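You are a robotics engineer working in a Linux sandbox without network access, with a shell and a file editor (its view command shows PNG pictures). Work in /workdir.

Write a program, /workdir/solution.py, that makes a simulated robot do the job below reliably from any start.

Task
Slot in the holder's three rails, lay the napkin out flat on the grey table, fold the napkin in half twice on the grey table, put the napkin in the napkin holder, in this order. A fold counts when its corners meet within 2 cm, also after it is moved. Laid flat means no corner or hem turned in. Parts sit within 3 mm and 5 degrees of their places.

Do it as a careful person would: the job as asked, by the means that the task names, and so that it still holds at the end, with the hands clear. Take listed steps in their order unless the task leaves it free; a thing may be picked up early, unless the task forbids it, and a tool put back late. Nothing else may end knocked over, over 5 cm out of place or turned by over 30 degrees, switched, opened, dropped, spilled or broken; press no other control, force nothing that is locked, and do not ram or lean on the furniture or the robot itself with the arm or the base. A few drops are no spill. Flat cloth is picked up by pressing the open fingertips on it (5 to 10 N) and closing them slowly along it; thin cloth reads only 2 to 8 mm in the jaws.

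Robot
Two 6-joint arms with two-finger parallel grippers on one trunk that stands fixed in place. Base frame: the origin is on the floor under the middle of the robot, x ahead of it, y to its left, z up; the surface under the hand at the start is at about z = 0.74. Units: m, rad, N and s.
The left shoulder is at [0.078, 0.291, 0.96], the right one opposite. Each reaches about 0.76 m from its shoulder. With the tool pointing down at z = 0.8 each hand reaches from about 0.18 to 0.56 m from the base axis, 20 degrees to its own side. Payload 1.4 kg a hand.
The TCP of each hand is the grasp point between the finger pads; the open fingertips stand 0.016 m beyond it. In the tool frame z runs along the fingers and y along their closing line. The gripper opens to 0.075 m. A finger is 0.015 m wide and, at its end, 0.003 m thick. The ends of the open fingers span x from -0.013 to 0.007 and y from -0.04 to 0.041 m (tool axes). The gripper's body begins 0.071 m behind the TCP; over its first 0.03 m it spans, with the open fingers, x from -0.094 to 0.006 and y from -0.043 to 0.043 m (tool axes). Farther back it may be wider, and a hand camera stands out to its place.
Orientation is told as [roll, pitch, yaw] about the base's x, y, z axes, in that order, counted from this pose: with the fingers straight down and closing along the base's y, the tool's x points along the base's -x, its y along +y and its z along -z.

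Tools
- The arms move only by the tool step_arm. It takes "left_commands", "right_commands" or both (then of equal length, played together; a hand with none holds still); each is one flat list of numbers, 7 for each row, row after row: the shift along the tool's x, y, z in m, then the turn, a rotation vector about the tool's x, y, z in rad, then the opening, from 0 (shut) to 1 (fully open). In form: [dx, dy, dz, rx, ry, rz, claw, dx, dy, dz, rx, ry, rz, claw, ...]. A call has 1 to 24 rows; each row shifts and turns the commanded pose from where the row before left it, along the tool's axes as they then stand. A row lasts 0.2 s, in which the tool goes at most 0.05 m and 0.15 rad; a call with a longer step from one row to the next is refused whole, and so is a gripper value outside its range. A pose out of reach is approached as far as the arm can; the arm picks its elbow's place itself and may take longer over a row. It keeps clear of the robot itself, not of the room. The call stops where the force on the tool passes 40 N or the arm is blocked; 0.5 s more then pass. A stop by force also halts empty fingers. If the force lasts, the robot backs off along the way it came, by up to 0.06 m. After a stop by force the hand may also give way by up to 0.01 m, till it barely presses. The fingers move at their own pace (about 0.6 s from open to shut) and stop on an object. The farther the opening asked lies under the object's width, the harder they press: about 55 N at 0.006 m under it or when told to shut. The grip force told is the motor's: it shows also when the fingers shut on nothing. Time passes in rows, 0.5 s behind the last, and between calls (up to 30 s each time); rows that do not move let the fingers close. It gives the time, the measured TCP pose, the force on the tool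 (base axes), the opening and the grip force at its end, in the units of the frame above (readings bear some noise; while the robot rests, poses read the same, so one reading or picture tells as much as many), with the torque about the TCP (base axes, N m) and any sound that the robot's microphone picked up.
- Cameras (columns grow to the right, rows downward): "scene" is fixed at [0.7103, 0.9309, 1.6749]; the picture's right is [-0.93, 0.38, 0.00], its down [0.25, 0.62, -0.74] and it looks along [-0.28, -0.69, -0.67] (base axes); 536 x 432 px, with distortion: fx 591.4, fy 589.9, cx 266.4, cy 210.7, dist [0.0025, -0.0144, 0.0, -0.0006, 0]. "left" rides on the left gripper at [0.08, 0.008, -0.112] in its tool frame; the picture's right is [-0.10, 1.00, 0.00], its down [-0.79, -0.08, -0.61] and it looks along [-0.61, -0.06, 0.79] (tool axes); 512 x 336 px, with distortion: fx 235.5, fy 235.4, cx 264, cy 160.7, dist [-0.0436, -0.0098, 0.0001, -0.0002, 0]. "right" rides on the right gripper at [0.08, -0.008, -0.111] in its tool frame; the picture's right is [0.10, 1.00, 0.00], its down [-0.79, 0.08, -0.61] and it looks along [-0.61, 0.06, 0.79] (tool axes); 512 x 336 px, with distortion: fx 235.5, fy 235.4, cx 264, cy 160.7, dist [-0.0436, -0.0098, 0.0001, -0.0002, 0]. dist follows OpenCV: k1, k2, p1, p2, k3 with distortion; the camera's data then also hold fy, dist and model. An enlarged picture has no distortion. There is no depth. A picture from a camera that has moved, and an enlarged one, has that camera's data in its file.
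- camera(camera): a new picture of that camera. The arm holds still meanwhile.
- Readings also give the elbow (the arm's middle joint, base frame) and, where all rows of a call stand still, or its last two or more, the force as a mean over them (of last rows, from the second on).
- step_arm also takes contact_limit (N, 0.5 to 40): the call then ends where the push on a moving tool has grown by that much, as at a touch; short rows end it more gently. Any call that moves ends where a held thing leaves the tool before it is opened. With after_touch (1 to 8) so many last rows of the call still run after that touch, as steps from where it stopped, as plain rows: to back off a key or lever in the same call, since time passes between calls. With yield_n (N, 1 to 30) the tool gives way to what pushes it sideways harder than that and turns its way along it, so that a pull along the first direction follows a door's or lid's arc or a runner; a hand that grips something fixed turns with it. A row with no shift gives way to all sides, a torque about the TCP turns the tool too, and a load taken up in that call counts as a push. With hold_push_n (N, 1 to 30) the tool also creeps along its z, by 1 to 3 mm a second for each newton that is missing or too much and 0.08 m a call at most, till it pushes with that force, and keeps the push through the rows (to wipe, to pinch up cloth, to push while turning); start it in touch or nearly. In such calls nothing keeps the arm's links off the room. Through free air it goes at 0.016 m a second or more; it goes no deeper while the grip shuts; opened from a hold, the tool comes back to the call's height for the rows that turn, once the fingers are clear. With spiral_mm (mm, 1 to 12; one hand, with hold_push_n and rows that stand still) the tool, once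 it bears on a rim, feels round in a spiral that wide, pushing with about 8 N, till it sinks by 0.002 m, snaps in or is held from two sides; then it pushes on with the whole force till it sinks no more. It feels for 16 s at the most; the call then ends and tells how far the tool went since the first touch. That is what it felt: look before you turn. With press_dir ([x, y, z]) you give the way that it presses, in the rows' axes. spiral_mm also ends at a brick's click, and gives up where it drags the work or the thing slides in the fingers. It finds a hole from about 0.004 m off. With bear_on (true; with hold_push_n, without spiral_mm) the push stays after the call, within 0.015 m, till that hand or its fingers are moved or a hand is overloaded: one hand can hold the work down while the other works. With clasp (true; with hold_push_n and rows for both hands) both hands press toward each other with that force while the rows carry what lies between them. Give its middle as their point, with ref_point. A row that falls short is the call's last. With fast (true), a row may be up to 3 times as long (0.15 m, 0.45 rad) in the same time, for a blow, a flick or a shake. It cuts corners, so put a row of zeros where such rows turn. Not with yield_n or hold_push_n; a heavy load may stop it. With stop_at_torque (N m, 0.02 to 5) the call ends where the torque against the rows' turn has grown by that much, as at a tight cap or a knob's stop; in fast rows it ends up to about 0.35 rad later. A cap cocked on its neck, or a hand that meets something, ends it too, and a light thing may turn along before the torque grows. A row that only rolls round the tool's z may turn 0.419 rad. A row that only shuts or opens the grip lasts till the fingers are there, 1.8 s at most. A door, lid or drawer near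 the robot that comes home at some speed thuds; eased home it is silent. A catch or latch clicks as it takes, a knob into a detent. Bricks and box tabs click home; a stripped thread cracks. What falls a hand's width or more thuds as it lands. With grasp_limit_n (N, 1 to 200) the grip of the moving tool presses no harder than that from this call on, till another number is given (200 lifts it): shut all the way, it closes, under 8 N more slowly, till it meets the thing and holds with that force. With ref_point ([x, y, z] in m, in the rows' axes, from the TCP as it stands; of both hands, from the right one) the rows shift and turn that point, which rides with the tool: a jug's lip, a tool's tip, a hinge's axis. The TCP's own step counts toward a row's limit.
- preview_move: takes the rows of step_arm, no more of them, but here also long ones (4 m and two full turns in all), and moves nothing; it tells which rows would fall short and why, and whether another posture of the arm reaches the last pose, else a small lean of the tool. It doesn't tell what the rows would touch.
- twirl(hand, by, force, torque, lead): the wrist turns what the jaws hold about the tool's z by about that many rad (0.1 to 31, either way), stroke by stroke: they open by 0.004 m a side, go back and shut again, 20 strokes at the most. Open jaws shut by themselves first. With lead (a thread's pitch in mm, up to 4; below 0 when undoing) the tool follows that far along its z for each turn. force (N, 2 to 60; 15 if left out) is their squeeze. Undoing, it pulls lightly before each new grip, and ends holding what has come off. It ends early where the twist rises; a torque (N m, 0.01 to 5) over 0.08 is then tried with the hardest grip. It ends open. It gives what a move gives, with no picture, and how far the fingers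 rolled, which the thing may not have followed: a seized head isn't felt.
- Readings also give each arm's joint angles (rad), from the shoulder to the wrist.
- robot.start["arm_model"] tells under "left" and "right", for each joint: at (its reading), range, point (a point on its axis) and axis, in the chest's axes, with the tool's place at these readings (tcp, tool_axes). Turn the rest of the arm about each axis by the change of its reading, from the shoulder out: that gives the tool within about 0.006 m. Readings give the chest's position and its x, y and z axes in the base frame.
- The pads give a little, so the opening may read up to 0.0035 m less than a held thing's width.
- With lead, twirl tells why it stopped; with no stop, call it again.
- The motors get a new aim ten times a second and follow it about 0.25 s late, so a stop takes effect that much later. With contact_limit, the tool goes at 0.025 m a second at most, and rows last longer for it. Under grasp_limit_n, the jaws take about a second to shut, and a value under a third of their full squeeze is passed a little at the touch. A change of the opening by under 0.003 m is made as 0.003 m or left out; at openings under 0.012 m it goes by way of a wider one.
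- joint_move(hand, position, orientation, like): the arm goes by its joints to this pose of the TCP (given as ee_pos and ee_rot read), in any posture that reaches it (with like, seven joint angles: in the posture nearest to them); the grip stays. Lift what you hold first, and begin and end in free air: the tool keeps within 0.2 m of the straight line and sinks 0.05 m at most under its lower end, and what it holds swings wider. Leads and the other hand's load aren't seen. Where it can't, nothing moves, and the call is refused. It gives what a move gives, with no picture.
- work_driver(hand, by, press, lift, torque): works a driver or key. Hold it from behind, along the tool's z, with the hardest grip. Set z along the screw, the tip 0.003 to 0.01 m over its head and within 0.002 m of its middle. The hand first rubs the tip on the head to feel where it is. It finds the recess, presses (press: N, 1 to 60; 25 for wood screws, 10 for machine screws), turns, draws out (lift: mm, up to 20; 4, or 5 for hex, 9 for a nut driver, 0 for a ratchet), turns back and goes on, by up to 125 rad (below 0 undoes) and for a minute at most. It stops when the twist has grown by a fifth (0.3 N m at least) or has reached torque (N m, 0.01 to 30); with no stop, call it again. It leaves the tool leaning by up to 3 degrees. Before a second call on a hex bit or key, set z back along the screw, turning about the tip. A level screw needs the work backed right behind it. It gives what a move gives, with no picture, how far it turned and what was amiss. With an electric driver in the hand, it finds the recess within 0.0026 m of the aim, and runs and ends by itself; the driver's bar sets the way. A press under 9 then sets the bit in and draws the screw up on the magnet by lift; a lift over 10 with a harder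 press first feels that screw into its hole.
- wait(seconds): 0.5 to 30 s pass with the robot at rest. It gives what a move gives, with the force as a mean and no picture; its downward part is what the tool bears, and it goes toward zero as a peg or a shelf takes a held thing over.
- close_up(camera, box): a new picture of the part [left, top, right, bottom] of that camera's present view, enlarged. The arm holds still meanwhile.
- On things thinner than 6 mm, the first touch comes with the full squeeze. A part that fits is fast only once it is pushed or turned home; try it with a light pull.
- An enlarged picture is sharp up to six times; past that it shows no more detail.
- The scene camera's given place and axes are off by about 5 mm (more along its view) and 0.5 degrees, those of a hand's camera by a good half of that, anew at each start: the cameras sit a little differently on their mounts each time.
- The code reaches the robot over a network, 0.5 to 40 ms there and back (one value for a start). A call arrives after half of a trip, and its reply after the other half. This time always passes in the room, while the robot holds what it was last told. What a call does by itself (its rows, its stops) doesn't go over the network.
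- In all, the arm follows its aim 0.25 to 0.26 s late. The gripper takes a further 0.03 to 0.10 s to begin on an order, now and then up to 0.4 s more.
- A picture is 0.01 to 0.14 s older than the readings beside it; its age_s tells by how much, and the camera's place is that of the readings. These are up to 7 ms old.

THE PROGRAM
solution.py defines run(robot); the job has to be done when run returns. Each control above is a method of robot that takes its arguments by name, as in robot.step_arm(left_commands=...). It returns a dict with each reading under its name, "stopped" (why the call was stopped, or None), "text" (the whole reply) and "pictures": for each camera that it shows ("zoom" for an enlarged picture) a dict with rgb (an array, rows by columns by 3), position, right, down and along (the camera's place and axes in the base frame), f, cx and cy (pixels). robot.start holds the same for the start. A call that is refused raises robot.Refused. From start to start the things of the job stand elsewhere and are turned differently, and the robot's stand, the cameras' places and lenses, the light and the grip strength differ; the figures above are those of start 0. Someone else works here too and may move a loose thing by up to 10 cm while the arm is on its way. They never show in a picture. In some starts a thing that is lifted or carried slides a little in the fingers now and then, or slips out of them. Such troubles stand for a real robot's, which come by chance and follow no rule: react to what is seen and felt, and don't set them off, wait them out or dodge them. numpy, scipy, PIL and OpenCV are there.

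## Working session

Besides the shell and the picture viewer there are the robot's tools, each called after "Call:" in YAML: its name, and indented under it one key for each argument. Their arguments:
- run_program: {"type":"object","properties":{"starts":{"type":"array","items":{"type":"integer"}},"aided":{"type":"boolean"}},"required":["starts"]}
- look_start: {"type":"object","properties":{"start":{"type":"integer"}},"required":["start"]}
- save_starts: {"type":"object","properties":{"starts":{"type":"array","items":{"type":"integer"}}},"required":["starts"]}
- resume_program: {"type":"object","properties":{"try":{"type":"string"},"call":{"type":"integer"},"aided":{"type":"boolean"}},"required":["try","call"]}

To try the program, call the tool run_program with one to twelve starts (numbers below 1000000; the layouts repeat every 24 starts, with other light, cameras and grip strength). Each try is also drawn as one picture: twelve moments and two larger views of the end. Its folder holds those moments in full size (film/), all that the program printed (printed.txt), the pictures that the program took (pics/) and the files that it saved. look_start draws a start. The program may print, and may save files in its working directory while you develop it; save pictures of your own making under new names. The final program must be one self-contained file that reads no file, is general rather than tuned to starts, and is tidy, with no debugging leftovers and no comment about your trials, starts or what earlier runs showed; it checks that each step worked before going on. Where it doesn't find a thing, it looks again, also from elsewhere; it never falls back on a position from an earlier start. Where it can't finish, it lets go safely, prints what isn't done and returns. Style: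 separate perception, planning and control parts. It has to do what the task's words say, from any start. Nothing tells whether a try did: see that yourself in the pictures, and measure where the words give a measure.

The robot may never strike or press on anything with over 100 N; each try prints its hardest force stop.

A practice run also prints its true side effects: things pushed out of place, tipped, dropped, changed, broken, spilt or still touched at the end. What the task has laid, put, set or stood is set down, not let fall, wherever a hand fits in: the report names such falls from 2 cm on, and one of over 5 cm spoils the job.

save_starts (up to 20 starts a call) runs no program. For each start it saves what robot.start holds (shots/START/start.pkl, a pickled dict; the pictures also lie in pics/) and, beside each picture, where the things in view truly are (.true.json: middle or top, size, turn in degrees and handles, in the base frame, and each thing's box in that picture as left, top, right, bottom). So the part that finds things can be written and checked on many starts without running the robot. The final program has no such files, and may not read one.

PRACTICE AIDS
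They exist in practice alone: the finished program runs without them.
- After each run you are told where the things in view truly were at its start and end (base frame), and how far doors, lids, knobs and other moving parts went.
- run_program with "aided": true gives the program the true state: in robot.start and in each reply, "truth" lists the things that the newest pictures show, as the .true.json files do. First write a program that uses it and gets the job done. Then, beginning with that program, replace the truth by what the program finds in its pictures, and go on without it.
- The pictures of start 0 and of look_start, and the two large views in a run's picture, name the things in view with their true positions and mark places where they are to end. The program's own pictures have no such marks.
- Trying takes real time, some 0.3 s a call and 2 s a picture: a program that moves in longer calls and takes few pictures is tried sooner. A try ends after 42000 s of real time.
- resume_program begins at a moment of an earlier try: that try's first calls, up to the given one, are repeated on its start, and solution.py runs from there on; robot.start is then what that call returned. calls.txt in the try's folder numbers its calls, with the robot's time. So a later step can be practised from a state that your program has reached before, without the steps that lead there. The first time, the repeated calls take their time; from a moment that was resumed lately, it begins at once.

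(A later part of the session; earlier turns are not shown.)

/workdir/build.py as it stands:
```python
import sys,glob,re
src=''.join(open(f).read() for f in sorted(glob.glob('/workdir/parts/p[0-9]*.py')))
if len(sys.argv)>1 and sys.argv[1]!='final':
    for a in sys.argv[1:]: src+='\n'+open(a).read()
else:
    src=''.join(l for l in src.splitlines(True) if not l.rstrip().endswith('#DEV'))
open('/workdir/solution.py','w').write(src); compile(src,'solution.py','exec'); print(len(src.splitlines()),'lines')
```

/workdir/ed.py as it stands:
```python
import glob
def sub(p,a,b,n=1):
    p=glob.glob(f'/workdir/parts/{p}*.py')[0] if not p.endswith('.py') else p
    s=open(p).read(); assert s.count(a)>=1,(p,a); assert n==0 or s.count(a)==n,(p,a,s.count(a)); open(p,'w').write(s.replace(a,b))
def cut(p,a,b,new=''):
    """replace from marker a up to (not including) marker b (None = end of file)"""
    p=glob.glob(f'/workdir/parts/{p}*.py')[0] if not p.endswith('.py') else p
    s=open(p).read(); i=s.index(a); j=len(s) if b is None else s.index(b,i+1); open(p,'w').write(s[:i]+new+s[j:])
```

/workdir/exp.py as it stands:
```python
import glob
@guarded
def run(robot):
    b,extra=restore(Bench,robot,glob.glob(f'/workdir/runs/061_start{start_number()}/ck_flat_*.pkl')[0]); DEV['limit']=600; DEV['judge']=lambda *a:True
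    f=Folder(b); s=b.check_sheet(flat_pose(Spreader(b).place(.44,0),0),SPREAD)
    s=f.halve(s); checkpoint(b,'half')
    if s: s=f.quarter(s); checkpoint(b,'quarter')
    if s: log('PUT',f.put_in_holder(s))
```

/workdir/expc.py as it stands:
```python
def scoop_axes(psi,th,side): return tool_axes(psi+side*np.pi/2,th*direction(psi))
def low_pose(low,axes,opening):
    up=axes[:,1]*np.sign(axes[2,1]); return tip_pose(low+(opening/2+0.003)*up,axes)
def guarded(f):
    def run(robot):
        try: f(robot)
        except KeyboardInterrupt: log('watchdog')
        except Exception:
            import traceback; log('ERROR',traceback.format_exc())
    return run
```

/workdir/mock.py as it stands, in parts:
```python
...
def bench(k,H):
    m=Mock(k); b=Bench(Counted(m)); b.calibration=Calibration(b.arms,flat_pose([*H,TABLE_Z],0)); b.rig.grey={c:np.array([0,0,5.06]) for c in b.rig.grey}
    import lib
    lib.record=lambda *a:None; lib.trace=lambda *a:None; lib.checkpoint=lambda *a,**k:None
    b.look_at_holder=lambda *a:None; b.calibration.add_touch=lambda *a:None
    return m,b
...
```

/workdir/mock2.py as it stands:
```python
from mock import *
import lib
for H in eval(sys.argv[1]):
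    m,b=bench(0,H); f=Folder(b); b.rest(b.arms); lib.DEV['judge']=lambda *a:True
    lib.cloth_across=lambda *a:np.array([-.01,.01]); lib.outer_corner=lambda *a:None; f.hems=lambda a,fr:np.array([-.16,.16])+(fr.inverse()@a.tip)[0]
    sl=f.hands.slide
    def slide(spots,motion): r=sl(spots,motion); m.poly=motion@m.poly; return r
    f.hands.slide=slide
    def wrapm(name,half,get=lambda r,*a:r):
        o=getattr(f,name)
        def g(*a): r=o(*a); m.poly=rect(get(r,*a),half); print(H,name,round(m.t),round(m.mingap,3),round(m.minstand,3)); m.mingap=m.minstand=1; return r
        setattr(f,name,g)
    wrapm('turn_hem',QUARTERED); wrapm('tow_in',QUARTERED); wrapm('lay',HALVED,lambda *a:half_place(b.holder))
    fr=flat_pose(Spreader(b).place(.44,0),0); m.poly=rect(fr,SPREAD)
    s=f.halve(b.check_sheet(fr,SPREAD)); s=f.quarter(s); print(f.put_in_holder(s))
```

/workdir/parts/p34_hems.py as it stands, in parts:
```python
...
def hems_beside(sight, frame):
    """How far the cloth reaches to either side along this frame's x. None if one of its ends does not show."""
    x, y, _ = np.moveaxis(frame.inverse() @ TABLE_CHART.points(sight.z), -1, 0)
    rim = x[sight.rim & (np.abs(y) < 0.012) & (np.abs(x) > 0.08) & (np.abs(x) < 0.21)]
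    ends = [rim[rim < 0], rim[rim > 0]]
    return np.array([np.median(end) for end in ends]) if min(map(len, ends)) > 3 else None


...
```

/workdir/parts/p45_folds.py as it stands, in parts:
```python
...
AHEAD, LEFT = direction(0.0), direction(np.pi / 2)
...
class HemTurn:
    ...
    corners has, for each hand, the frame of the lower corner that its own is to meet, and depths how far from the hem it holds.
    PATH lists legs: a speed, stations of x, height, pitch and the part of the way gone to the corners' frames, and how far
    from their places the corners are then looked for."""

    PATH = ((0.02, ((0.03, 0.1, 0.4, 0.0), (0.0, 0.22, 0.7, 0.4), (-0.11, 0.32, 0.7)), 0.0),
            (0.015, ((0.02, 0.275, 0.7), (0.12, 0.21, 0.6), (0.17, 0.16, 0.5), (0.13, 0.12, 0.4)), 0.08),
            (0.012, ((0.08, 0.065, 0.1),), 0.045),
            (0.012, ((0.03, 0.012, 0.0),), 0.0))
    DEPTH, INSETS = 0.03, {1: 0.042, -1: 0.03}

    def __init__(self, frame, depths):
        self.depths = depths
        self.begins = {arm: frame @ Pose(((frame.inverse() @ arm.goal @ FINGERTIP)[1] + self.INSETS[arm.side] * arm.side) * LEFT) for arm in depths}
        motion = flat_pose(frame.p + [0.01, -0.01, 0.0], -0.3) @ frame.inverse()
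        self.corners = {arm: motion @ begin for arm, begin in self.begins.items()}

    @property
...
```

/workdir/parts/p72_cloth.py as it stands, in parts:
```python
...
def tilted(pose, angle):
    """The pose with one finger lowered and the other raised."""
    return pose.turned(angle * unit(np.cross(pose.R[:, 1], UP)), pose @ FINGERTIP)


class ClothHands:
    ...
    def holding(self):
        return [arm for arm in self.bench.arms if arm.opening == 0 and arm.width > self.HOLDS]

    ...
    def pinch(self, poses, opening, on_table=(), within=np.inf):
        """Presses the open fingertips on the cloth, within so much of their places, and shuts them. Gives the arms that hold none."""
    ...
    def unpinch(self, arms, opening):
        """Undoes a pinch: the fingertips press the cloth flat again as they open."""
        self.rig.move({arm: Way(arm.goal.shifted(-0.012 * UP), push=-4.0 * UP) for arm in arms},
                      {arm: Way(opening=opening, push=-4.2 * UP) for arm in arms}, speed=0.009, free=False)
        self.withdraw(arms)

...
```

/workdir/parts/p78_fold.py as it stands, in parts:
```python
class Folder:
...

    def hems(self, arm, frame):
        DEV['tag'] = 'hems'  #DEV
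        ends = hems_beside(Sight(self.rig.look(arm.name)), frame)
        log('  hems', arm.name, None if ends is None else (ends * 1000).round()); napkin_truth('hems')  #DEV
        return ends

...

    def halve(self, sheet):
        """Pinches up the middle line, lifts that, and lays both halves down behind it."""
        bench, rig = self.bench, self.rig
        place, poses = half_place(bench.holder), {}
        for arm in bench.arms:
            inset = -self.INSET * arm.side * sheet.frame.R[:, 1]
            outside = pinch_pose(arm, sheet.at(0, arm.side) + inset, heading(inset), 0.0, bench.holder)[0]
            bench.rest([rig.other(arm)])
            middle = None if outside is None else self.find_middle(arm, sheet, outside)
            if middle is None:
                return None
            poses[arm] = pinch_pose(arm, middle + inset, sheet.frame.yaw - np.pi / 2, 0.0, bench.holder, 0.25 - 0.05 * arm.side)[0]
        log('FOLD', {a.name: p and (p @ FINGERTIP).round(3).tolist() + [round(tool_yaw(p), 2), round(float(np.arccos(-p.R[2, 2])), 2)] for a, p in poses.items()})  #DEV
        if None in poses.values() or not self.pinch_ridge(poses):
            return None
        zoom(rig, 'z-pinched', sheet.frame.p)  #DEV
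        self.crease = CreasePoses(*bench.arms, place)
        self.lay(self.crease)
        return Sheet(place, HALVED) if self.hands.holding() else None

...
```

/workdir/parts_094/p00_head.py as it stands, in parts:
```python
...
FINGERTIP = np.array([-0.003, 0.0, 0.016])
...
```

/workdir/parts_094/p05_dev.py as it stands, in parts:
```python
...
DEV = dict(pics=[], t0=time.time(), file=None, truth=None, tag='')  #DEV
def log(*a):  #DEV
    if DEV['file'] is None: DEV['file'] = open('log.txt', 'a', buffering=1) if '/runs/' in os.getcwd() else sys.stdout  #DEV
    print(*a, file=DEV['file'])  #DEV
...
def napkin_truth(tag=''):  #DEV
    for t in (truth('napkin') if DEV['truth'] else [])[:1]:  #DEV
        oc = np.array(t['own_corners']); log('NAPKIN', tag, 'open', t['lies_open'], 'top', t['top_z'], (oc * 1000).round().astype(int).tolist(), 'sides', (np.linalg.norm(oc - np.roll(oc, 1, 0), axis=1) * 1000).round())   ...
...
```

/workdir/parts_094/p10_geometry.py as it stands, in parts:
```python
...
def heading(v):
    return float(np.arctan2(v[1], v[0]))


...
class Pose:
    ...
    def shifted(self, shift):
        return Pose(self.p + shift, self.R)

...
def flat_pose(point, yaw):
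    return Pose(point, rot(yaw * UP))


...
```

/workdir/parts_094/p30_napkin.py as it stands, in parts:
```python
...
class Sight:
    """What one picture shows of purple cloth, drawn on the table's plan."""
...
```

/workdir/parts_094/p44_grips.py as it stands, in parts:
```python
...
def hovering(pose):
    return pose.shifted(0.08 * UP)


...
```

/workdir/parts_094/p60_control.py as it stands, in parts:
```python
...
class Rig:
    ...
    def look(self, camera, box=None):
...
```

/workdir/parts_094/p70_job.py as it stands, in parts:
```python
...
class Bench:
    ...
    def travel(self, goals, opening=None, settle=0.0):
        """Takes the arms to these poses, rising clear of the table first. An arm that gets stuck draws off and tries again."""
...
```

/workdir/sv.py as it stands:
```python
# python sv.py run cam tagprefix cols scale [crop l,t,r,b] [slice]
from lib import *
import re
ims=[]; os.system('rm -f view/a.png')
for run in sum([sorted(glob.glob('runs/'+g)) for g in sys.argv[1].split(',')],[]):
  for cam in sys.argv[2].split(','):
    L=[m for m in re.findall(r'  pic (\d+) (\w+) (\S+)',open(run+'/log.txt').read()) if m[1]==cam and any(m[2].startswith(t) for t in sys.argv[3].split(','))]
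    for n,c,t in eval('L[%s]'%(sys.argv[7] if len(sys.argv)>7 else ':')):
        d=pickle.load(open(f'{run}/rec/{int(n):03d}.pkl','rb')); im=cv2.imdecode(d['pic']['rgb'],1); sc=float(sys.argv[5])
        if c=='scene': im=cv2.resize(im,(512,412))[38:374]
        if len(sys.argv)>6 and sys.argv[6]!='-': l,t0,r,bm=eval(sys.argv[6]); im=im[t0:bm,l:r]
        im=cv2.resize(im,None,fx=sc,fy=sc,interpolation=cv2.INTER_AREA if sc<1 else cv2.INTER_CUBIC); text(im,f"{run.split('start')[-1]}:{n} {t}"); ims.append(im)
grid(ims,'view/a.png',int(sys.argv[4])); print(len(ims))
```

```bash
cd /workdir && cat > fl.sh <<'EOF'
for r in runs/$1; do echo $r; grep -E "^HEM|hem across|  lower|  depth|  drawn|  hems (left|right)|ERROR|Error|UNREACH|TEXT" $r/log.txt | cut -c1-170; done; python ly.py "$1"
EOF
sh fl.sh '095*'; python sv.py '095*' scene z- 5 0.75
```

```text
runs/095_start114
  hems left [-163.  169.]
  hems right [-167.  155.]
  hems left [-150.  147.]
  drawn left [ 16. -20.]
  hems right [-147.  129.]
  drawn right [ 20. -26.]
HEM before 0.0017 0.0409 [[-18, -17, 1], [319, 2, 1], [321, 0, 1], [-14, -14, 4], [18, -143, 36], [81, -187, 70]]
  depth right [-0.0066 -0.0041  0.    ] 0.041
HEM ready 0.0729 0.002 [[-12, -45, 1], [311, 10, 1], [313, 8, 1], [-11, -40, 1], [23, 24, 123], [53, -90, 93]]
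  hem across [-0.017  0.031]
  hem across [-0.04   0.041]
HEM at 0.0729 0.002 [[-14, -2, 30], [309, 11, 1], [310, 8, 1], [-11, -1, 31], [31, -53, 41], [44, -120, 26]]
  depth left [-0.0152 -0.0091  0.    ] 0.034
HEM aside 0.002 0.002 [[-14, -5, 36], [309, 11, 1], [310, 8, 1], [-10, -5, 38], [15, -45, 14], [46, -119, 26]]
HEM leg0.0 0.002 0.002 [[-120, -5, 355], [-116, -40, 18], [-90, -27, 18], [-115, -5, 352], [-108, -43, 321], [-110, -114, 313]]
HEM leg0.08 0.002 0.002 [[110, -3, 144], [24, -45, 1], [31, -39, 1], [115, -3, 143], [130, -41, 113], [136, -112, 113]]
  lower {'left': array([ 28., -50.]), 'right': None}
HEM leg0.045 0.002 0.002 [[57, -4, 93], [-1, 7, 1], [5, 13, 1], [62, -4, 95], [83, -43, 67], [88, -114, 64]]
  lower {'left': array([0., 2.]), 'right': array([ 30., -12.])}
HEM leg0.0 0.002 0.002 [[13, -2, 36], [-2, 9, 1], [4, 14, 1], [17, -1, 37], [41, -42, 15], [62, -122, 16]]
HEM land 0.002 0.002 [[13, -2, 37], [-2, 9, 1], [4, 14, 1], [17, -1, 38], [42, -42, 15], [63, -123, 14]]
HEM left 0.0389 0.0416 [[-2, 1, 4], [-2, 9, 1], [4, 14, 1], [-2, -1, 9], [13, 29, 95], [62, -205, 93]]
095_start114 
  pinch L296 R294 | laid F3,-3 N3,2 | before F2,-2 N4,3 | ready F2,-3 N2,5 | 
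    check4 -6,5 0,-10 1,-9 =16 | {164x170 r7} | check4 -6,5 4,-12 4,-11 =19 | {167x172 r8} | check4 -7,5 4,-11 5,-10 =19 | {169x171 r9} | check4 -6,4 4,-12 5,-11 =18 | {170x171 r9} | under -7,4 4,-11 5,-11 =19 | scooped 0.0026 | z-tow -7,4 6,-10 7,-10 =19 | check4 -2,1 5,-11 6,-11 =14 | {181x170 r16}
20
```

View /workdir/view/a.png

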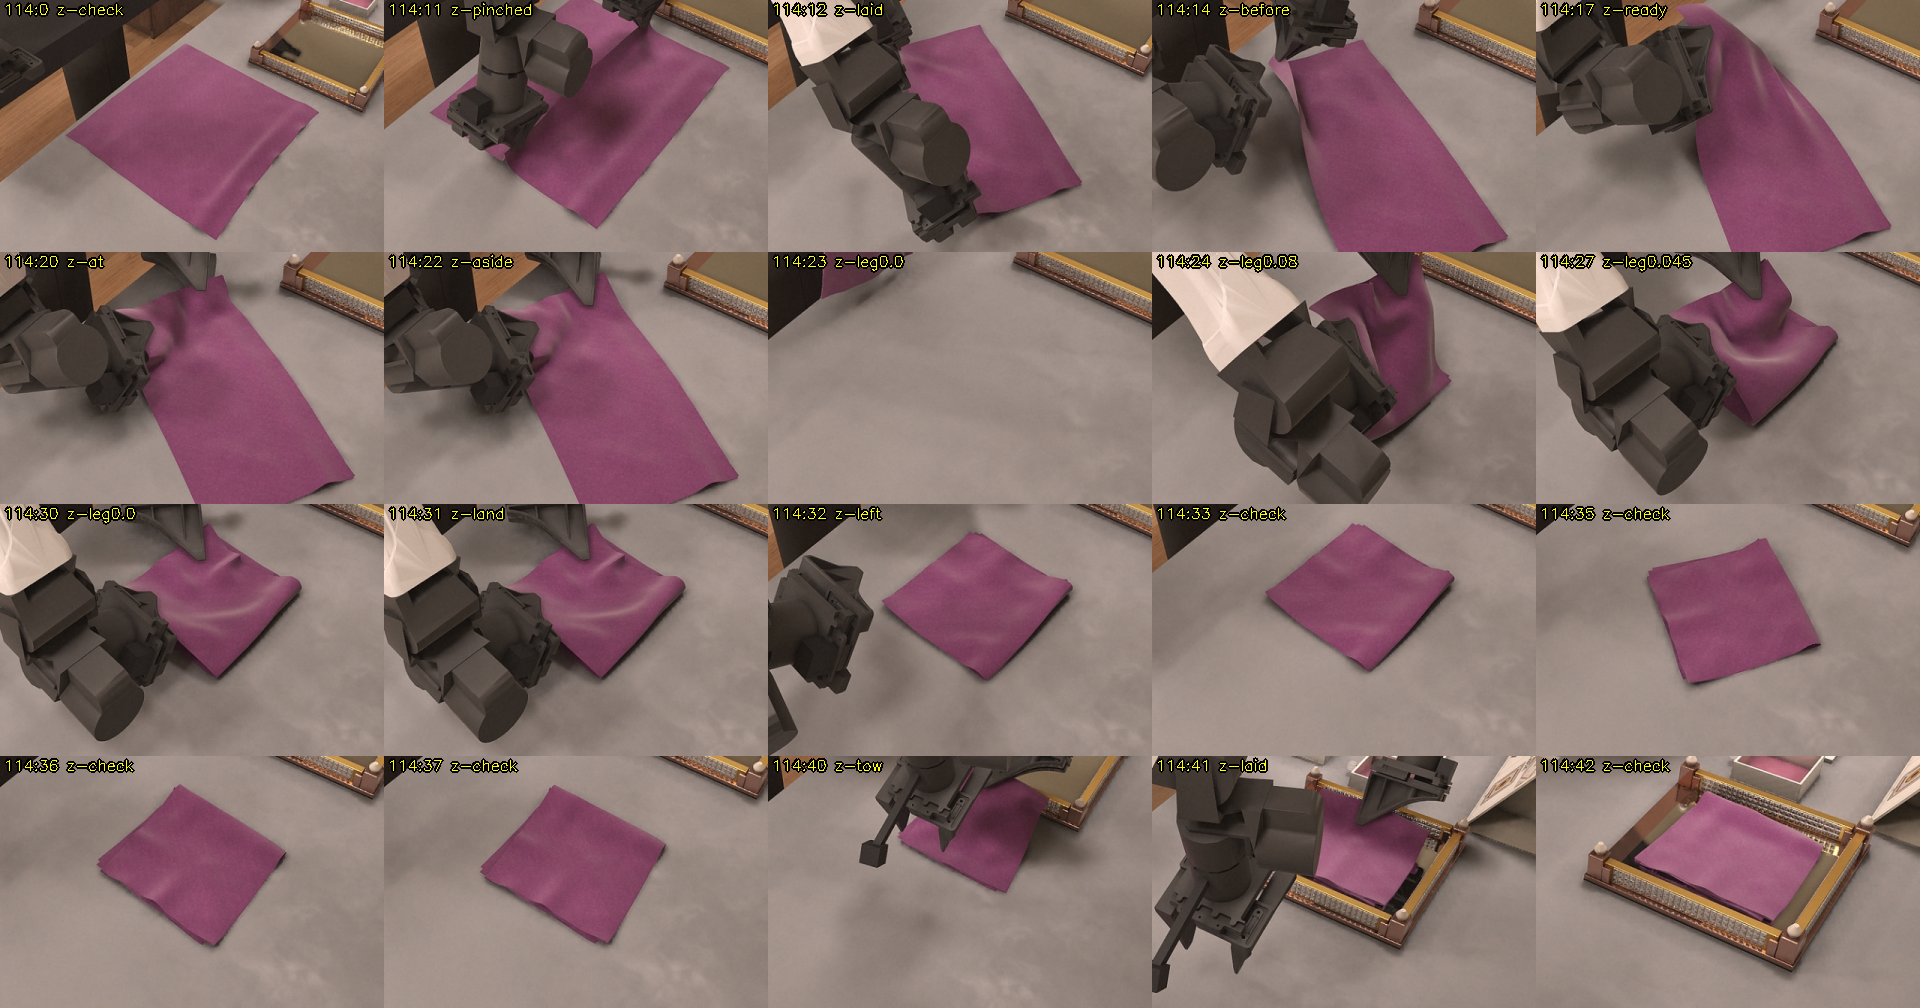

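Call:
resume_program:
  try: "061_start123"
  call: 246
  aided: true

```text
start 123: the program ran to its end; ended at 479 s after 91 calls; force stops 0; side effects: none; picture: runs/096_start123/film.png
truly, at the start (base frame, m): rhinestone rail middle [0.255, 0.262, 0.752], turned -94.0 degrees; rhinestone rail middle [0.207, 0.322, 0.752], turned 90.0 degrees; rhinestone rail middle [0.297, 0.345, 0.752], turned 89.0 degrees; napkin middle [0.425, -0.049, 0.754], its own corners [[0.468, -0.017, 0.741], [0.518, -0.084, 0.741], [0.45, -0.183, 0.741], [0.315, 0.034, 0.741]], 36% lying open; grey table top [0.545, 0.03, 0.74], turned -90.0 degrees; napkin holder top [0.49, 0.305, 0.748], turned -90.0 degrees; napkin holder middle [0.49, 0.305, 0.766], turned -90.0 degrees; little drawer middle [0.294, 0.555, 0.755], turned -90.0 degrees; little drawer middle [0.449, 0.515, 0.755], turned -90.0 degrees
truly, at the end (base frame, m): rhinestone rail middle [0.489, 0.42, 0.76], turned 0.0 degrees; rhinestone rail middle [0.489, 0.191, 0.76], turned 0.0 degrees; rhinestone rail middle [0.605, 0.307, 0.76], turned -90.0 degrees; napkin middle [0.437, -0.131, 0.744], its own corners [[0.326, 0.042, 0.741], [0.292, -0.29, 0.741], [0.576, -0.297, 0.741], [0.568, 0.037, 0.741]], 80% lying open; grey table top [0.545, 0.03, 0.74], turned -90.0 degrees; napkin holder top [0.49, 0.305, 0.748], turned -90.0 degrees; red tape gun middle [0.399, -0.476, 0.769], turned 10.0 degrees; napkin holder middle [0.49, 0.305, 0.766], turned -90.0 degrees; brown carton left top flap middle [0.482, -0.665, 0.748], turned to 0.0 degrees (shut 90.0, open 0.0); brown carton left wall middle [0.395, -0.665, 0.748], turned to 2.0 degrees (shut 90.0, open 0.0); brown carton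 left bottom flap middle [0.308, -0.665, 0.748], turned to 0.0 degrees (shut 90.0, open 0.0); brown carton middle [0.395, -0.69, 0.742], turned -90.0 degrees
truly, parts that move: brown carton left bottom flap turns from 90 (shut) to 0 (open) degrees: 0 at the start, 0 to 0 on the way, 0 at the end; brown carton left wall turns from 90 (shut) to 0 (open) degrees: 2 at the start, 2 to 2 on the way, 2 at the end; brown carton front bottom flap turns from 90 (shut) to 0 (open) degrees: 0 at the start, 0 to 0 on the way, 0 at the end; brown carton left top flap turns from 90 (shut) to 0 (open) degrees: 0 at the start, 0 to 0 on the way, 0 at the end; brown carton front top flap turns from 90 (shut) to 0 (open) degrees: 0 at the start, 0 to 0 on the way, 0 at the end
```

Call:
resume_program:
  try: "061_start117"
  call: 417
  aided: true

```text
start 117: the program ran to its end; ended at 717 s after 88 calls; force stops 0; side effects: none; picture: runs/097_start117/film.png
truly, at the start (base frame, m): rhinestone rail middle [0.302, 0.084, 0.752], turned 91.0 degrees; rhinestone rail middle [0.333, 0.155, 0.752], turned -90.0 degrees; rhinestone rail middle [0.378, 0.103, 0.752], turned 93.0 degrees; napkin middle [0.406, -0.194, 0.757], its own corners [[0.448, -0.162, 0.741], [0.479, -0.184, 0.766], [0.408, -0.353, 0.741], [0.323, -0.108, 0.741]], 34% lying open; grey table top [0.595, -0.12, 0.74], turned -90.0 degrees; napkin holder top [0.54, 0.155, 0.748], turned -90.0 degrees; napkin holder middle [0.54, 0.155, 0.766], turned -90.0 degrees; little drawer middle [0.344, 0.405, 0.755], turned -90.0 degrees; little drawer middle [0.499, 0.365, 0.755], turned -90.0 degrees
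truly, at the end (base frame, m): rhinestone rail middle [0.654, 0.157, 0.76], turned 90.0 degrees; rhinestone rail middle [0.537, 0.271, 0.76], turned 0.0 degrees; rhinestone rail middle [0.54, 0.041, 0.76], turned -180.0 degrees; napkin middle [0.411, -0.162, 0.743], its own corners [[0.534, 0.017, 0.741], [0.555, -0.313, 0.741], [0.3, -0.348, 0.741], [0.255, -0.014, 0.741]], 82% lying open; grey table top [0.595, -0.12, 0.74], turned -90.0 degrees; napkin holder top [0.538, 0.156, 0.748], turned -90.0 degrees; napkin holder middle [0.538, 0.156, 0.766], turned -90.0 degrees; red tape gun middle [0.449, -0.626, 0.769], turned 10.0 degrees; little drawer middle [0.499, 0.365, 0.755], turned -90.0 degrees; little drawer middle [0.344, 0.405, 0.755], turned -90.0 degrees
```

```bash
cd /workdir && sh fl.sh '09[67]*'; python sv.py '09[67]*' scene z-check,z-ready,z-aside,z-leg0.08,z-land 6 0.62
```

```text
runs/096_start123
  hems left [-161.  147.]
  hems right [-163.  145.]
  hems left [-143.  159.]
  drawn left [14.  8.]
  hems left [-151.  157.]
  hems right [-149.  139.]
  hems left [-107.  153.]
  drawn left [40. -8.]
  hems left [-105.  153.]
  hems right [-113.  137.]
  drawn right [ 47. -11.]
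  hems right [-119.  143.]
  hems left [-113.  124.]
  hems right [-123.  135.]
  drawn right [ 16. -34.]
  hems left [-88. 154.]
  drawn left [ 56. -10.]
  hems left [-91.  87.]
  hems left [-87. 159.]
  drawn left [70.  8.]
  hems left [-93. 155.]
runs/097_start117
  hems left [-167.  171.]
  hems right [-163.  165.]
  hems left [-143.  140.]
  drawn left [ 22. -34.]
  hems right [-142.  122.]
  drawn right [ 21. -43.]
  hems right [-143.  125.]
  hems right [-133.  118.]
  drawn right [ 35. -42.]
  hems right [-138.  133.]
  hems right [-128.  121.]
  drawn right [ 35. -44.]
  hems right [-129.  111.]
  hems right [-116.  111.]
  drawn right [ 52. -48.]
  hems right [-122.  109.]
  hems right [-113.  138.]
  drawn right [ 51. -26.]
  hems right [-116.  115.]
096_start123 
097_start117 
2
```

View /workdir/view/a.png

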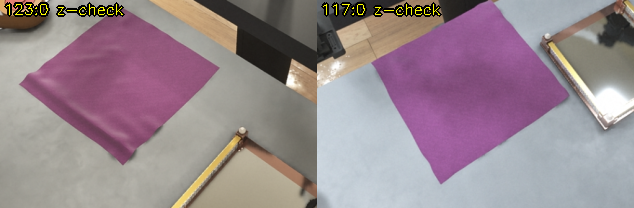

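```bash
cd /workdir && for r in 096_start123 097_start117; do grep -E "hems (l|r)|NAPKIN|drawn|widths|pressed" runs/$r/log.txt | cut -c1-150 | head -32; done; python sv.py '096*' left,right hems 6 0.62 - :6; cp view/a.png view/b.png;  python sv.py '097*' right,left hems 6 0.62 - :6; python -c "
import cv2,numpy as np
cv2.imwrite('view/a.png',np.vstack([cv2.imread('view/b.png'),cv2.imread('view/a.png')]))"
```

```text
NAPKIN check1 open 0.97 top 0.755 [[253, 33, 741], [260, -301, 741], [584, -295, 741], [574, 38, 741]] sides [321. 334. 324. 333.]
  hems left [-161.  147.]
NAPKIN hems open 0.97 top 0.755 [[253, 33, 741], [260, -301, 741], [584, -295, 741], [574, 38, 741]] sides [321. 334. 324. 333.]
  hems right [-163.  145.]
NAPKIN hems open 0.97 top 0.755 [[253, 33, 741], [260, -301, 741], [584, -295, 741], [574, 38, 741]] sides [321. 334. 324. 333.]
  pressed left [-1.   0.2 -1.3] tilt -0.3
  pressed right [-0.   0.2 -0. ] tilt -0.2
  widths {'left': 0.0024, 'right': 0.0} 0.045
  hems left [-143.  159.]
NAPKIN hems open 0.92 top 0.763 [[274, 37, 741], [272, -297, 741], [586, -290, 741], [567, 45, 741]] sides [293. 334. 314. 336.]
  drawn left [14.  8.]
  hems left [-151.  157.]
NAPKIN hems open 0.93 top 0.756 [[263, 30, 741], [272, -298, 741], [586, -290, 741], [569, 44, 741]] sides [306. 328. 314. 334.]
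  hems right [-149.  139.]
NAPKIN hems open 0.93 top 0.756 [[263, 30, 741], [272, -298, 741], [586, -290, 741], [569, 44, 741]] sides [306. 328. 314. 334.]
  pressed left [-2.1 -0.4 -1.6] tilt -0.5
  pressed right [-0.3  0.3  0.2] tilt 0.0
  widths {'left': 0.0024, 'right': 0.0017} 0.045
  hems left [-107.  153.]
NAPKIN hems open 0.82 top 0.77 [[314, 44, 741], [294, -289, 741], [584, -287, 741], [560, 49, 741]] sides [246. 334. 290. 337.]
  drawn left [40. -8.]
  hems left [-105.  153.]
NAPKIN hems open 0.83 top 0.767 [[313, 40, 741], [294, -291, 741], [585, -289, 741], [563, 44, 741]] sides [250. 332. 291. 334.]
  hems right [-113.  137.]
NAPKIN hems open 0.83 top 0.767 [[313, 40, 741], [294, -291, 741], [585, -289, 741], [563, 44, 741]] sides [250. 332. 291. 334.]
  drawn right [ 47. -11.]
  hems right [-119.  143.]
NAPKIN hems open 0.85 top 0.764 [[313, 42, 741], [281, -288, 741], [585, -289, 741], [563, 44, 741]] sides [250. 332. 304. 334.]
  pressed left [-0.9  0.5 -0.6] tilt 0.4
  pressed right [0.3 0.7 0.2] tilt 0.9
  widths {'left': 0.0, 'right': 0.002} 0.045
  hems left [-113.  124.]
NAPKIN check1 open 0.99 top 0.747 [[561, 12, 741], [582, -319, 741], [249, -340, 741], [231, -7, 736]] sides [331. 332. 334. 334.]
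  hems left [-167.  171.]
NAPKIN hems open 0.99 top 0.747 [[561, 12, 741], [582, -319, 741], [249, -340, 741], [231, -7, 736]] sides [331. 332. 334. 334.]
  hems right [-163.  165.]
NAPKIN hems open 0.99 top 0.747 [[561, 12, 741], [582, -319, 741], [249, -340, 741], [231, -7, 736]] sides [331. 332. 334. 334.]
  pressed left [-0.4  1.2 -0.5] tilt -0.4
  pressed right [-0.7 -0.3  0.2] tilt -0.1
  widths {'left': 0.002, 'right': 0.0018} 0.045
  hems left [-143.  140.]
NAPKIN hems open 0.85 top 0.768 [[528, 20, 741], [563, -311, 741], [268, -337, 741], [263, 2, 741]] sides [266. 333. 296. 339.]
  drawn left [ 22. -34.]
  hems right [-142.  122.]
NAPKIN hems open 0.85 top 0.768 [[528, 20, 741], [562, -311, 741], [268, -337, 741], [263, 2, 741]] sides [266. 333. 295. 339.]
  drawn right [ 21. -43.]
  hems right [-143.  125.]
NAPKIN hems open 0.87 top 0.766 [[528, 21, 741], [567, -308, 741], [265, -335, 741], [262, 3, 741]] sides [267. 331. 303. 338.]
  pressed right [-0.4  0.1 -0.6] tilt -0.2
  widths {'right': 0.0021} 0.045
  hems right [-133.  118.]
NAPKIN hems open 0.81 top 0.779 [[530, 8, 741], [531, -326, 741], [280, -342, 741], [258, -4, 741]] sides [272. 334. 252. 339.]
  drawn right [ 35. -42.]
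  hems right [-138.  133.]
NAPKIN hems open 0.84 top 0.768 [[529, 12, 741], [547, -317, 741], [273, -339, 741], [259, -3, 741]] sides [270. 329. 275. 336.]
  pressed right [-1.3 -0.1 -0.1] tilt 0.9
  widths {'right': 0.0021} 0.045
  hems right [-128.  121.]
NAPKIN hems open 0.8 top 0.781 [[529, 10, 741], [536, -324, 741], [285, -346, 741], [258, -7, 741]] sides [272. 334. 252. 340.]
  drawn right [ 35. -44.]
  hems right [-129.  111.]
NAPKIN hems open 0.82 top 0.769 [[529, 13, 741], [551, -315, 741], [284, -343, 741], [258, -7, 741]] sides [272. 329. 268. 337.]
  pressed right [-0.2  0.4  0.4] tilt -0.6
  widths {'right': 0.0019} 0.045
11
8
```

View /workdir/view/a.png

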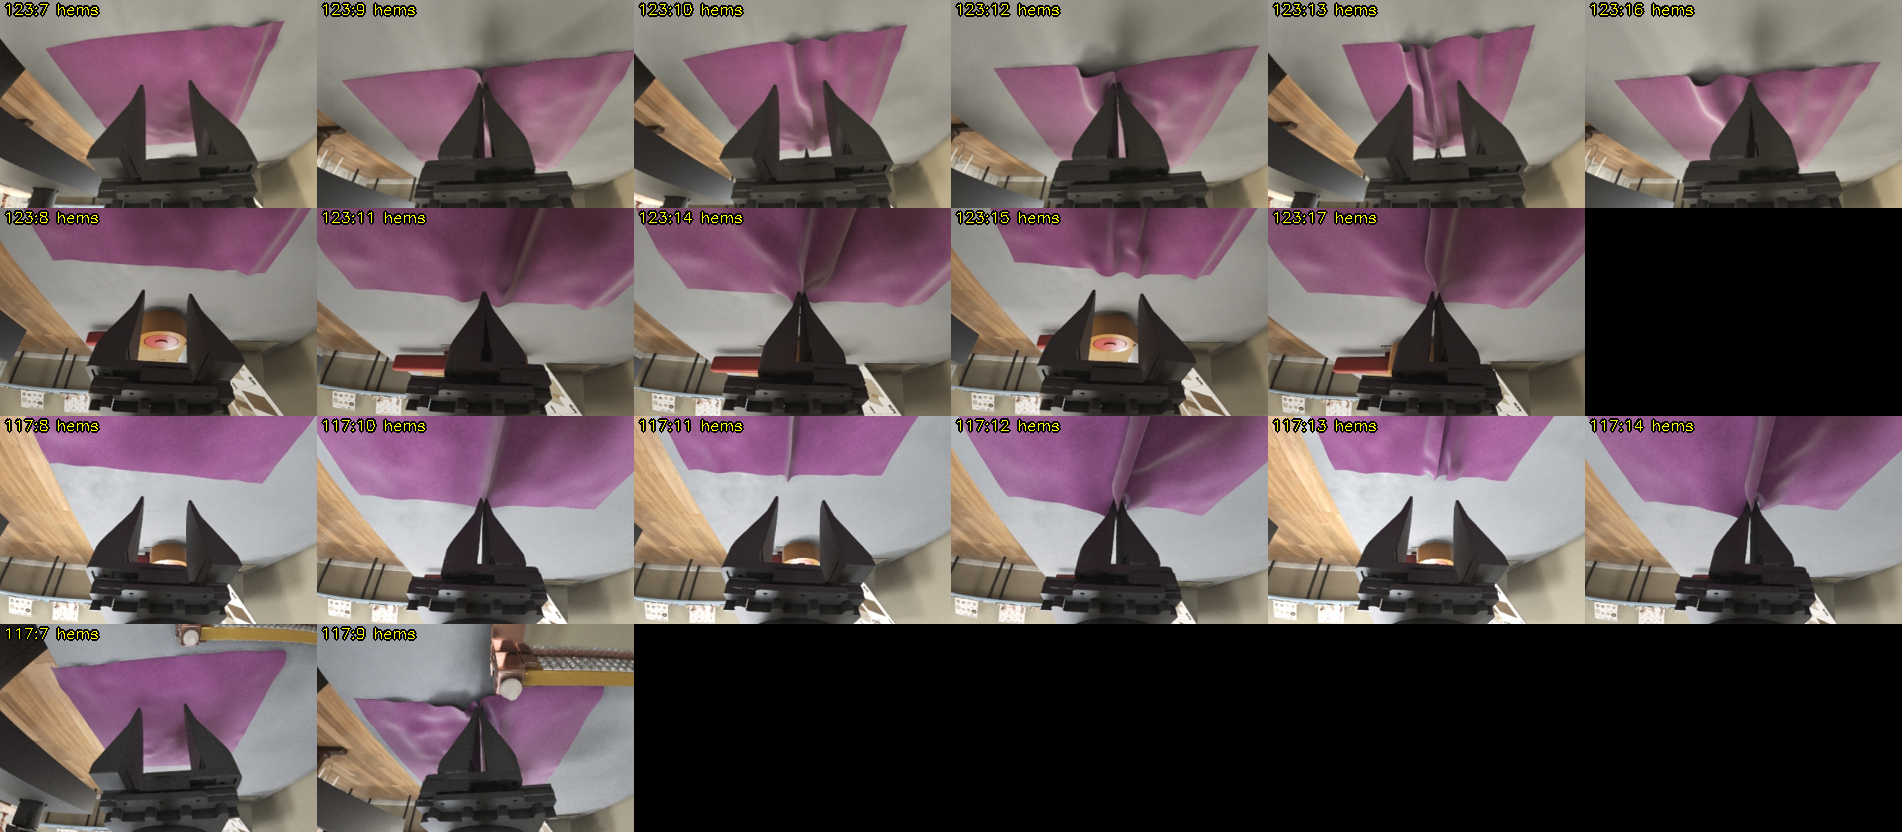

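```bash
cd /workdir && cat > e.py <<'EOF'
from ed import *
cut('p78','    def hems(self','    def halve(self','''    def hover_over_hems(self, poses):
        """Hovers over these pinches. Gives for each arm how far the hems lie from it along the jaws, or None."""
        self.bench.travel({arm: hovering(pose) for arm, pose in poses.items()}, self.RIDGE_OPENING)
        DEV['tag'] = 'hems'  #DEV
        return {arm: hems_beside(Sight(self.rig.look(arm.name)), flat_pose(pose @ FINGERTIP - 0.02 * arm.side * LEFT, heading(pose.R[:, 1])))
                for arm, pose in poses.items()}

    def pinch_ridge(self, poses):
        """Pinches up the middle line at these poses. Tells whether both hands hold it.

        A pinch that fails may drag the cloth along, so the next one follows the hems."""
        flat, aims = self.hover_over_hems(poses), poses
        for tilt in (0.0, 0.0, 0.015, -0.015):
            empty = self.hands.pinch({arm: tilted(pose, tilt) for arm, pose in aims.items()}, self.RIDGE_OPENING, within=0.0025)
            if not empty:
                return True
            aims = {}
            for arm, ends in self.hover_over_hems({arm: poses[arm] for arm in empty}).items():
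                drawn = np.zeros(2) if ends is None or flat[arm] is None else ends - flat[arm]
                most = min(np.abs(drawn).max(), 0.025)
                log('  drawn', arm.name, (drawn * 1000).round()); napkin_truth('hems')  #DEV
                aims[arm] = poses[arm].shifted(np.clip(drawn.sum(), -most, most) * poses[arm].R[:, 1])
        for arm in self.hands.holding():
            self.hands.unpinch([arm], self.RIDGE_OPENING)
        return False

''')
sub('p45','{1: 0.042, -1: 0.03}','{1: 0.038, -1: 0.032}')
EOF
python e.py; sed -i 's/f.hems=lambda a,fr:np.array(\[-.16,.16\])+(fr.inverse()@a.tip)\[0\]/pass/' mock2.py; python build.py expc.py exp.py
```

```text
2756 lines
```

Call:
resume_program:
  try: "061_start123"
  call: 246
  aided: true

```text
start 123: the program ran to its end; ended at 567 s after 130 calls; force stops 0; side effects: none; picture: runs/098_start123/film.png
truly, at the start (base frame, m): rhinestone rail middle [0.255, 0.262, 0.752], turned -94.0 degrees; rhinestone rail middle [0.207, 0.322, 0.752], turned 90.0 degrees; rhinestone rail middle [0.297, 0.345, 0.752], turned 89.0 degrees; napkin middle [0.425, -0.049, 0.754], its own corners [[0.468, -0.017, 0.741], [0.518, -0.084, 0.741], [0.45, -0.183, 0.741], [0.315, 0.034, 0.741]], 36% lying open; grey table top [0.545, 0.03, 0.74], turned -90.0 degrees; napkin holder top [0.49, 0.305, 0.748], turned -90.0 degrees; napkin holder middle [0.49, 0.305, 0.766], turned -90.0 degrees; little drawer middle [0.294, 0.555, 0.755], turned -90.0 degrees; little drawer middle [0.449, 0.515, 0.755], turned -90.0 degrees
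truly, at the end (base frame, m): rhinestone rail middle [0.489, 0.42, 0.76], turned 0.0 degrees; rhinestone rail middle [0.489, 0.191, 0.76], turned 0.0 degrees; rhinestone rail middle [0.605, 0.307, 0.76], turned -90.0 degrees; napkin middle [0.485, 0.284, 0.753], its own corners [[0.413, 0.205, 0.757], [0.419, 0.197, 0.772], [0.413, 0.197, 0.768], [0.412, 0.226, 0.752]], 27% lying open; grey table top [0.545, 0.03, 0.74], turned -90.0 degrees; napkin holder top [0.49, 0.305, 0.748], turned -90.0 degrees; red tape gun middle [0.399, -0.476, 0.769], turned 10.0 degrees; little drawer middle [0.294, 0.555, 0.755], turned -90.0 degrees; little drawer middle [0.449, 0.515, 0.755], turned -90.0 degrees; napkin holder middle [0.49, 0.305, 0.766], turned -90.0 degrees; brown carton left bottom flap middle [0.308, -0.665, 0.748], turned to 0.0 degrees (shut 90.0, open 0.0); brown carton left wall middle [0.395, -0.665, 0.748], turned to 2.0 degrees (shut 90.0, open 0.0); brown carton front bottom flap middle [0.304, -0.69, 0.742], turned to 0.0 degrees (shut 90.0, open 0.0); brown carton middle [0.395, -0.69, 0.742], turned -90.0 degrees; brown carton left top flap middle [0.482, -0.665, 0.748], turned to 0.0 degrees (shut 90.0, open 0.0); brown carton front top flap middle [0.486, -0.69, 0.742], turned to 0.0 degrees (shut 90.0, open 0.0)
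truly, parts that move: brown carton left bottom flap turns from 90 (shut) to 0 (open) degrees: 0 at the start, 0 to 0 on the way, 0 at the end; brown carton left wall turns from 90 (shut) to 0 (open) degrees: 2 at the start, 2 to 2 on the way, 2 at the end; brown carton front bottom flap turns from 90 (shut) to 0 (open) degrees: 0 at the start, 0 to 0 on the way, 0 at the end; brown carton left top flap turns from 90 (shut) to 0 (open) degrees: 0 at the start, 0 to 0 on the way, 0 at the end; brown carton front top flap turns from 90 (shut) to 0 (open) degrees: 0 at the start, 0 to 0 on the way, 0 at the end
```

Call:
resume_program:
  try: "061_start117"
  call: 417
  aided: true

```text
start 117: the program ran to its end; ended at 718 s after 84 calls; force stops 0; side effects: napkin is still touched; picture: runs/099_start117/film.png
truly, at the start (base frame, m): rhinestone rail middle [0.302, 0.084, 0.752], turned 91.0 degrees; rhinestone rail middle [0.333, 0.155, 0.752], turned -90.0 degrees; rhinestone rail middle [0.378, 0.103, 0.752], turned 93.0 degrees; napkin middle [0.406, -0.194, 0.757], its own corners [[0.448, -0.162, 0.741], [0.479, -0.184, 0.766], [0.408, -0.353, 0.741], [0.323, -0.108, 0.741]], 34% lying open; grey table top [0.595, -0.12, 0.74], turned -90.0 degrees; napkin holder top [0.54, 0.155, 0.748], turned -90.0 degrees; napkin holder middle [0.54, 0.155, 0.766], turned -90.0 degrees; little drawer middle [0.344, 0.405, 0.755], turned -90.0 degrees; little drawer middle [0.499, 0.365, 0.755], turned -90.0 degrees
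truly, at the end (base frame, m): rhinestone rail middle [0.654, 0.157, 0.76], turned 90.0 degrees; rhinestone rail middle [0.537, 0.271, 0.76], turned 0.0 degrees; rhinestone rail middle [0.54, 0.041, 0.76], turned -180.0 degrees; napkin middle [0.446, -0.16, 0.747], its own corners [[0.37, -0.064, 0.742], [0.621, -0.162, 0.742], [0.623, -0.167, 0.741], [0.313, -0.067, 0.741]], 44% lying open; grey table top [0.595, -0.12, 0.74], turned -90.0 degrees; napkin holder top [0.538, 0.156, 0.748], turned -90.0 degrees; napkin holder middle [0.538, 0.156, 0.766], turned -90.0 degrees; little drawer middle [0.499, 0.365, 0.755], turned -90.0 degrees; little drawer middle [0.344, 0.405, 0.755], turned -90.0 degrees
```

```bash
cd /workdir && sh fl.sh '09[89]*'; python sv.py '09[89]*' scene z-check,z-ready,z-aside,z-leg0.08,z-land 6 0.62
```

```text
runs/098_start123
  drawn right [13.  4.]
HEM before 0.0017 0.0411 [[-4, -12, 1], [332, 0, 1], [340, -11, 3], [3, -10, 2], [18, -140, 35], [81, -187, 69]]
  depth right [-0.0102 -0.0058  0.    ] 0.045
HEM ready 0.0728 0.002 [[-19, -6, 15], [316, 11, 1], [323, -1, 2], [-12, -3, 15], [22, 23, 123], [49, -92, 92]]
  hem across [-0.002  0.019]
  hem across [-0.036  0.009]
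HEM at 0.0728 0.002 [[-8, -2, 32], [313, 11, 1], [320, 0, 2], [-4, -4, 30], [32, -53, 40], [42, -122, 26]]
  depth left [-0.0158 -0.0122  0.    ] 0.035
HEM aside 0.002 0.002 [[-7, -4, 38], [313, 11, 1], [320, 0, 2], [-3, -5, 37], [17, -45, 15], [43, -122, 26]]
HEM leg0.0 0.002 0.002 [[-113, -1, 359], [-121, -18, 23], [-81, -3, 19], [-108, -1, 354], [-107, -38, 319], [-108, -113, 307]]
HEM leg0.08 0.002 0.002 [[119, 0, 149], [34, -24, 1], [37, -18, 1], [125, 0, 145], [132, -37, 113], [139, -112, 108]]
  lower {'left': array([ 32., -24.]), 'right': array([ 44., -15.])}
HEM leg0.045 0.002 0.002 [[66, 0, 93], [2, -1, 1], [6, 5, 1], [71, 0, 91], [87, -38, 66], [102, -105, 61]]
  lower {'left': array([-3.,  0.]), 'right': None}
HEM leg0.0 0.002 0.002 [[17, 1, 40], [0, -2, 1], [4, 5, 1], [22, 0, 38], [40, -38, 17], [50, -105, 14]]
HEM land 0.002 0.002 [[15, 0, 37], [-1, -2, 1], [3, 4, 1], [21, 0, 35], [39, -37, 13], [54, -104, 15]]
HEM left 0.0391 0.0418 [[6, 10, 3], [-1, -2, 1], [3, 4, 1], [12, 9, 4], [11, 33, 97], [50, -188, 91]]
runs/099_start117
HEM before 0.0019 0.0408 [[-20, -11, 1], [313, 11, 2], [317, 9, 1], [-21, -17, 1], [23, -144, 39], [83, -185, 67]]
  depth right [-0.0138 -0.0122  0.    ] 0.048
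HEM ready 0.0728 0.0019 [[-20, -49, 2], [296, 5, 2], [301, 2, 1], [-24, -50, 1], [22, 15, 121], [47, -102, 91]]
  hem across [-0.035  0.032]
  hem across [-0.042  0.032]
HEM ready 0.0728 0.0019 [[-28, -51, 1], [288, 7, 2], [292, 3, 1], [-30, -57, 1], [24, 14, 123], [51, -111, 76]]
  hem across [-0.047  0.017]
HEM ready 0.0728 0.0019 [[-12, -68, 6], [286, 4, 2], [290, 1, 1], [-20, -69, 1], [21, 13, 120], [50, -91, 106]]
  hem across [-0.035  0.041]
  hem across [-0.016  0.057]
HEM at 0.0728 0.0019 [[22, -31, 1], [284, 6, 2], [289, 2, 1], [-23, -71, 1], [32, -56, 39], [48, -128, 26]]
  depth left [-0.0117 -0.0467  0.    ] 0.031
HEM aside 0.0 0.0019 [[22, -31, 1], [284, 6, 2], [289, 2, 1], [-23, -71, 1], [14, -48, 11], [48, -128, 27]]
098_start123 
  pinch L294 R272 | laid F7,-12 N7,1 | before F8,-11 N7,2 | ready F7,-12 N6,3 | 
    check4 -3,6 -12,11 -7,12 =16 | {165x171 r5} | check4 -3,6 -13,10 -8,11 =16 | {166x167 r8} | check4 -5,6 -13,9 -9,10 =15 | {164x168 r17} | under -4,6 -13,7 -8,11 =15 | scooped 0.0088 | z-tow -3,5 -35,5 -16,7 =35 | check4 0,6 -29,5 -8,6 =29 | {173x166 r5}
099_start117 
  pinch L292 R293 | laid F-4,3 N0,4 | before F-4,2 N1,6 | ready F-4,3 N4,0 | ready F-3,4 N2,6 | ready F-4,3 N8,1
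14
```

View /workdir/view/a.png

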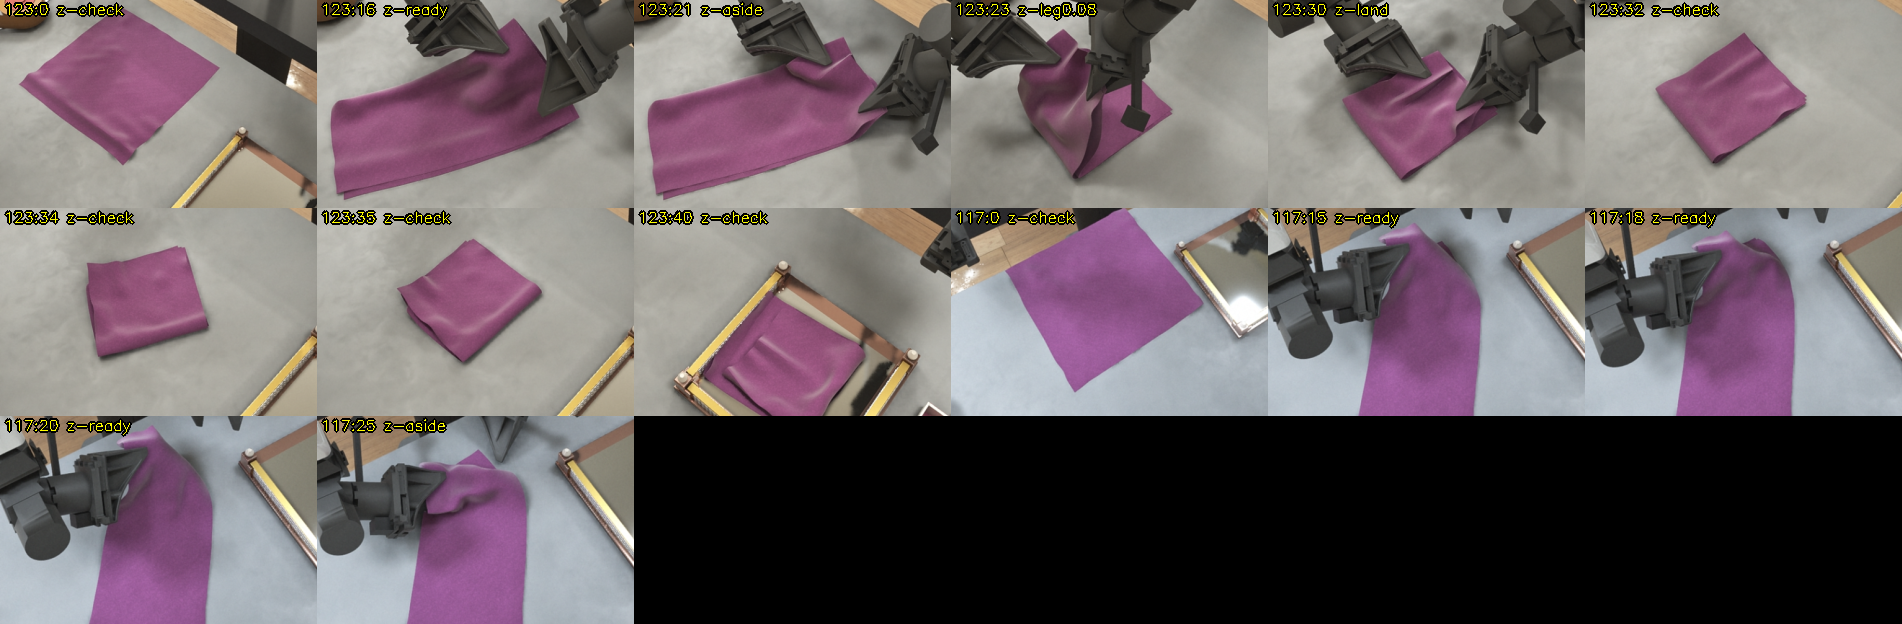

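```bash
cd /workdir && python sv.py '095*,098*,099*' left ready,in,at,under 5 0.75
```

```text
14
```

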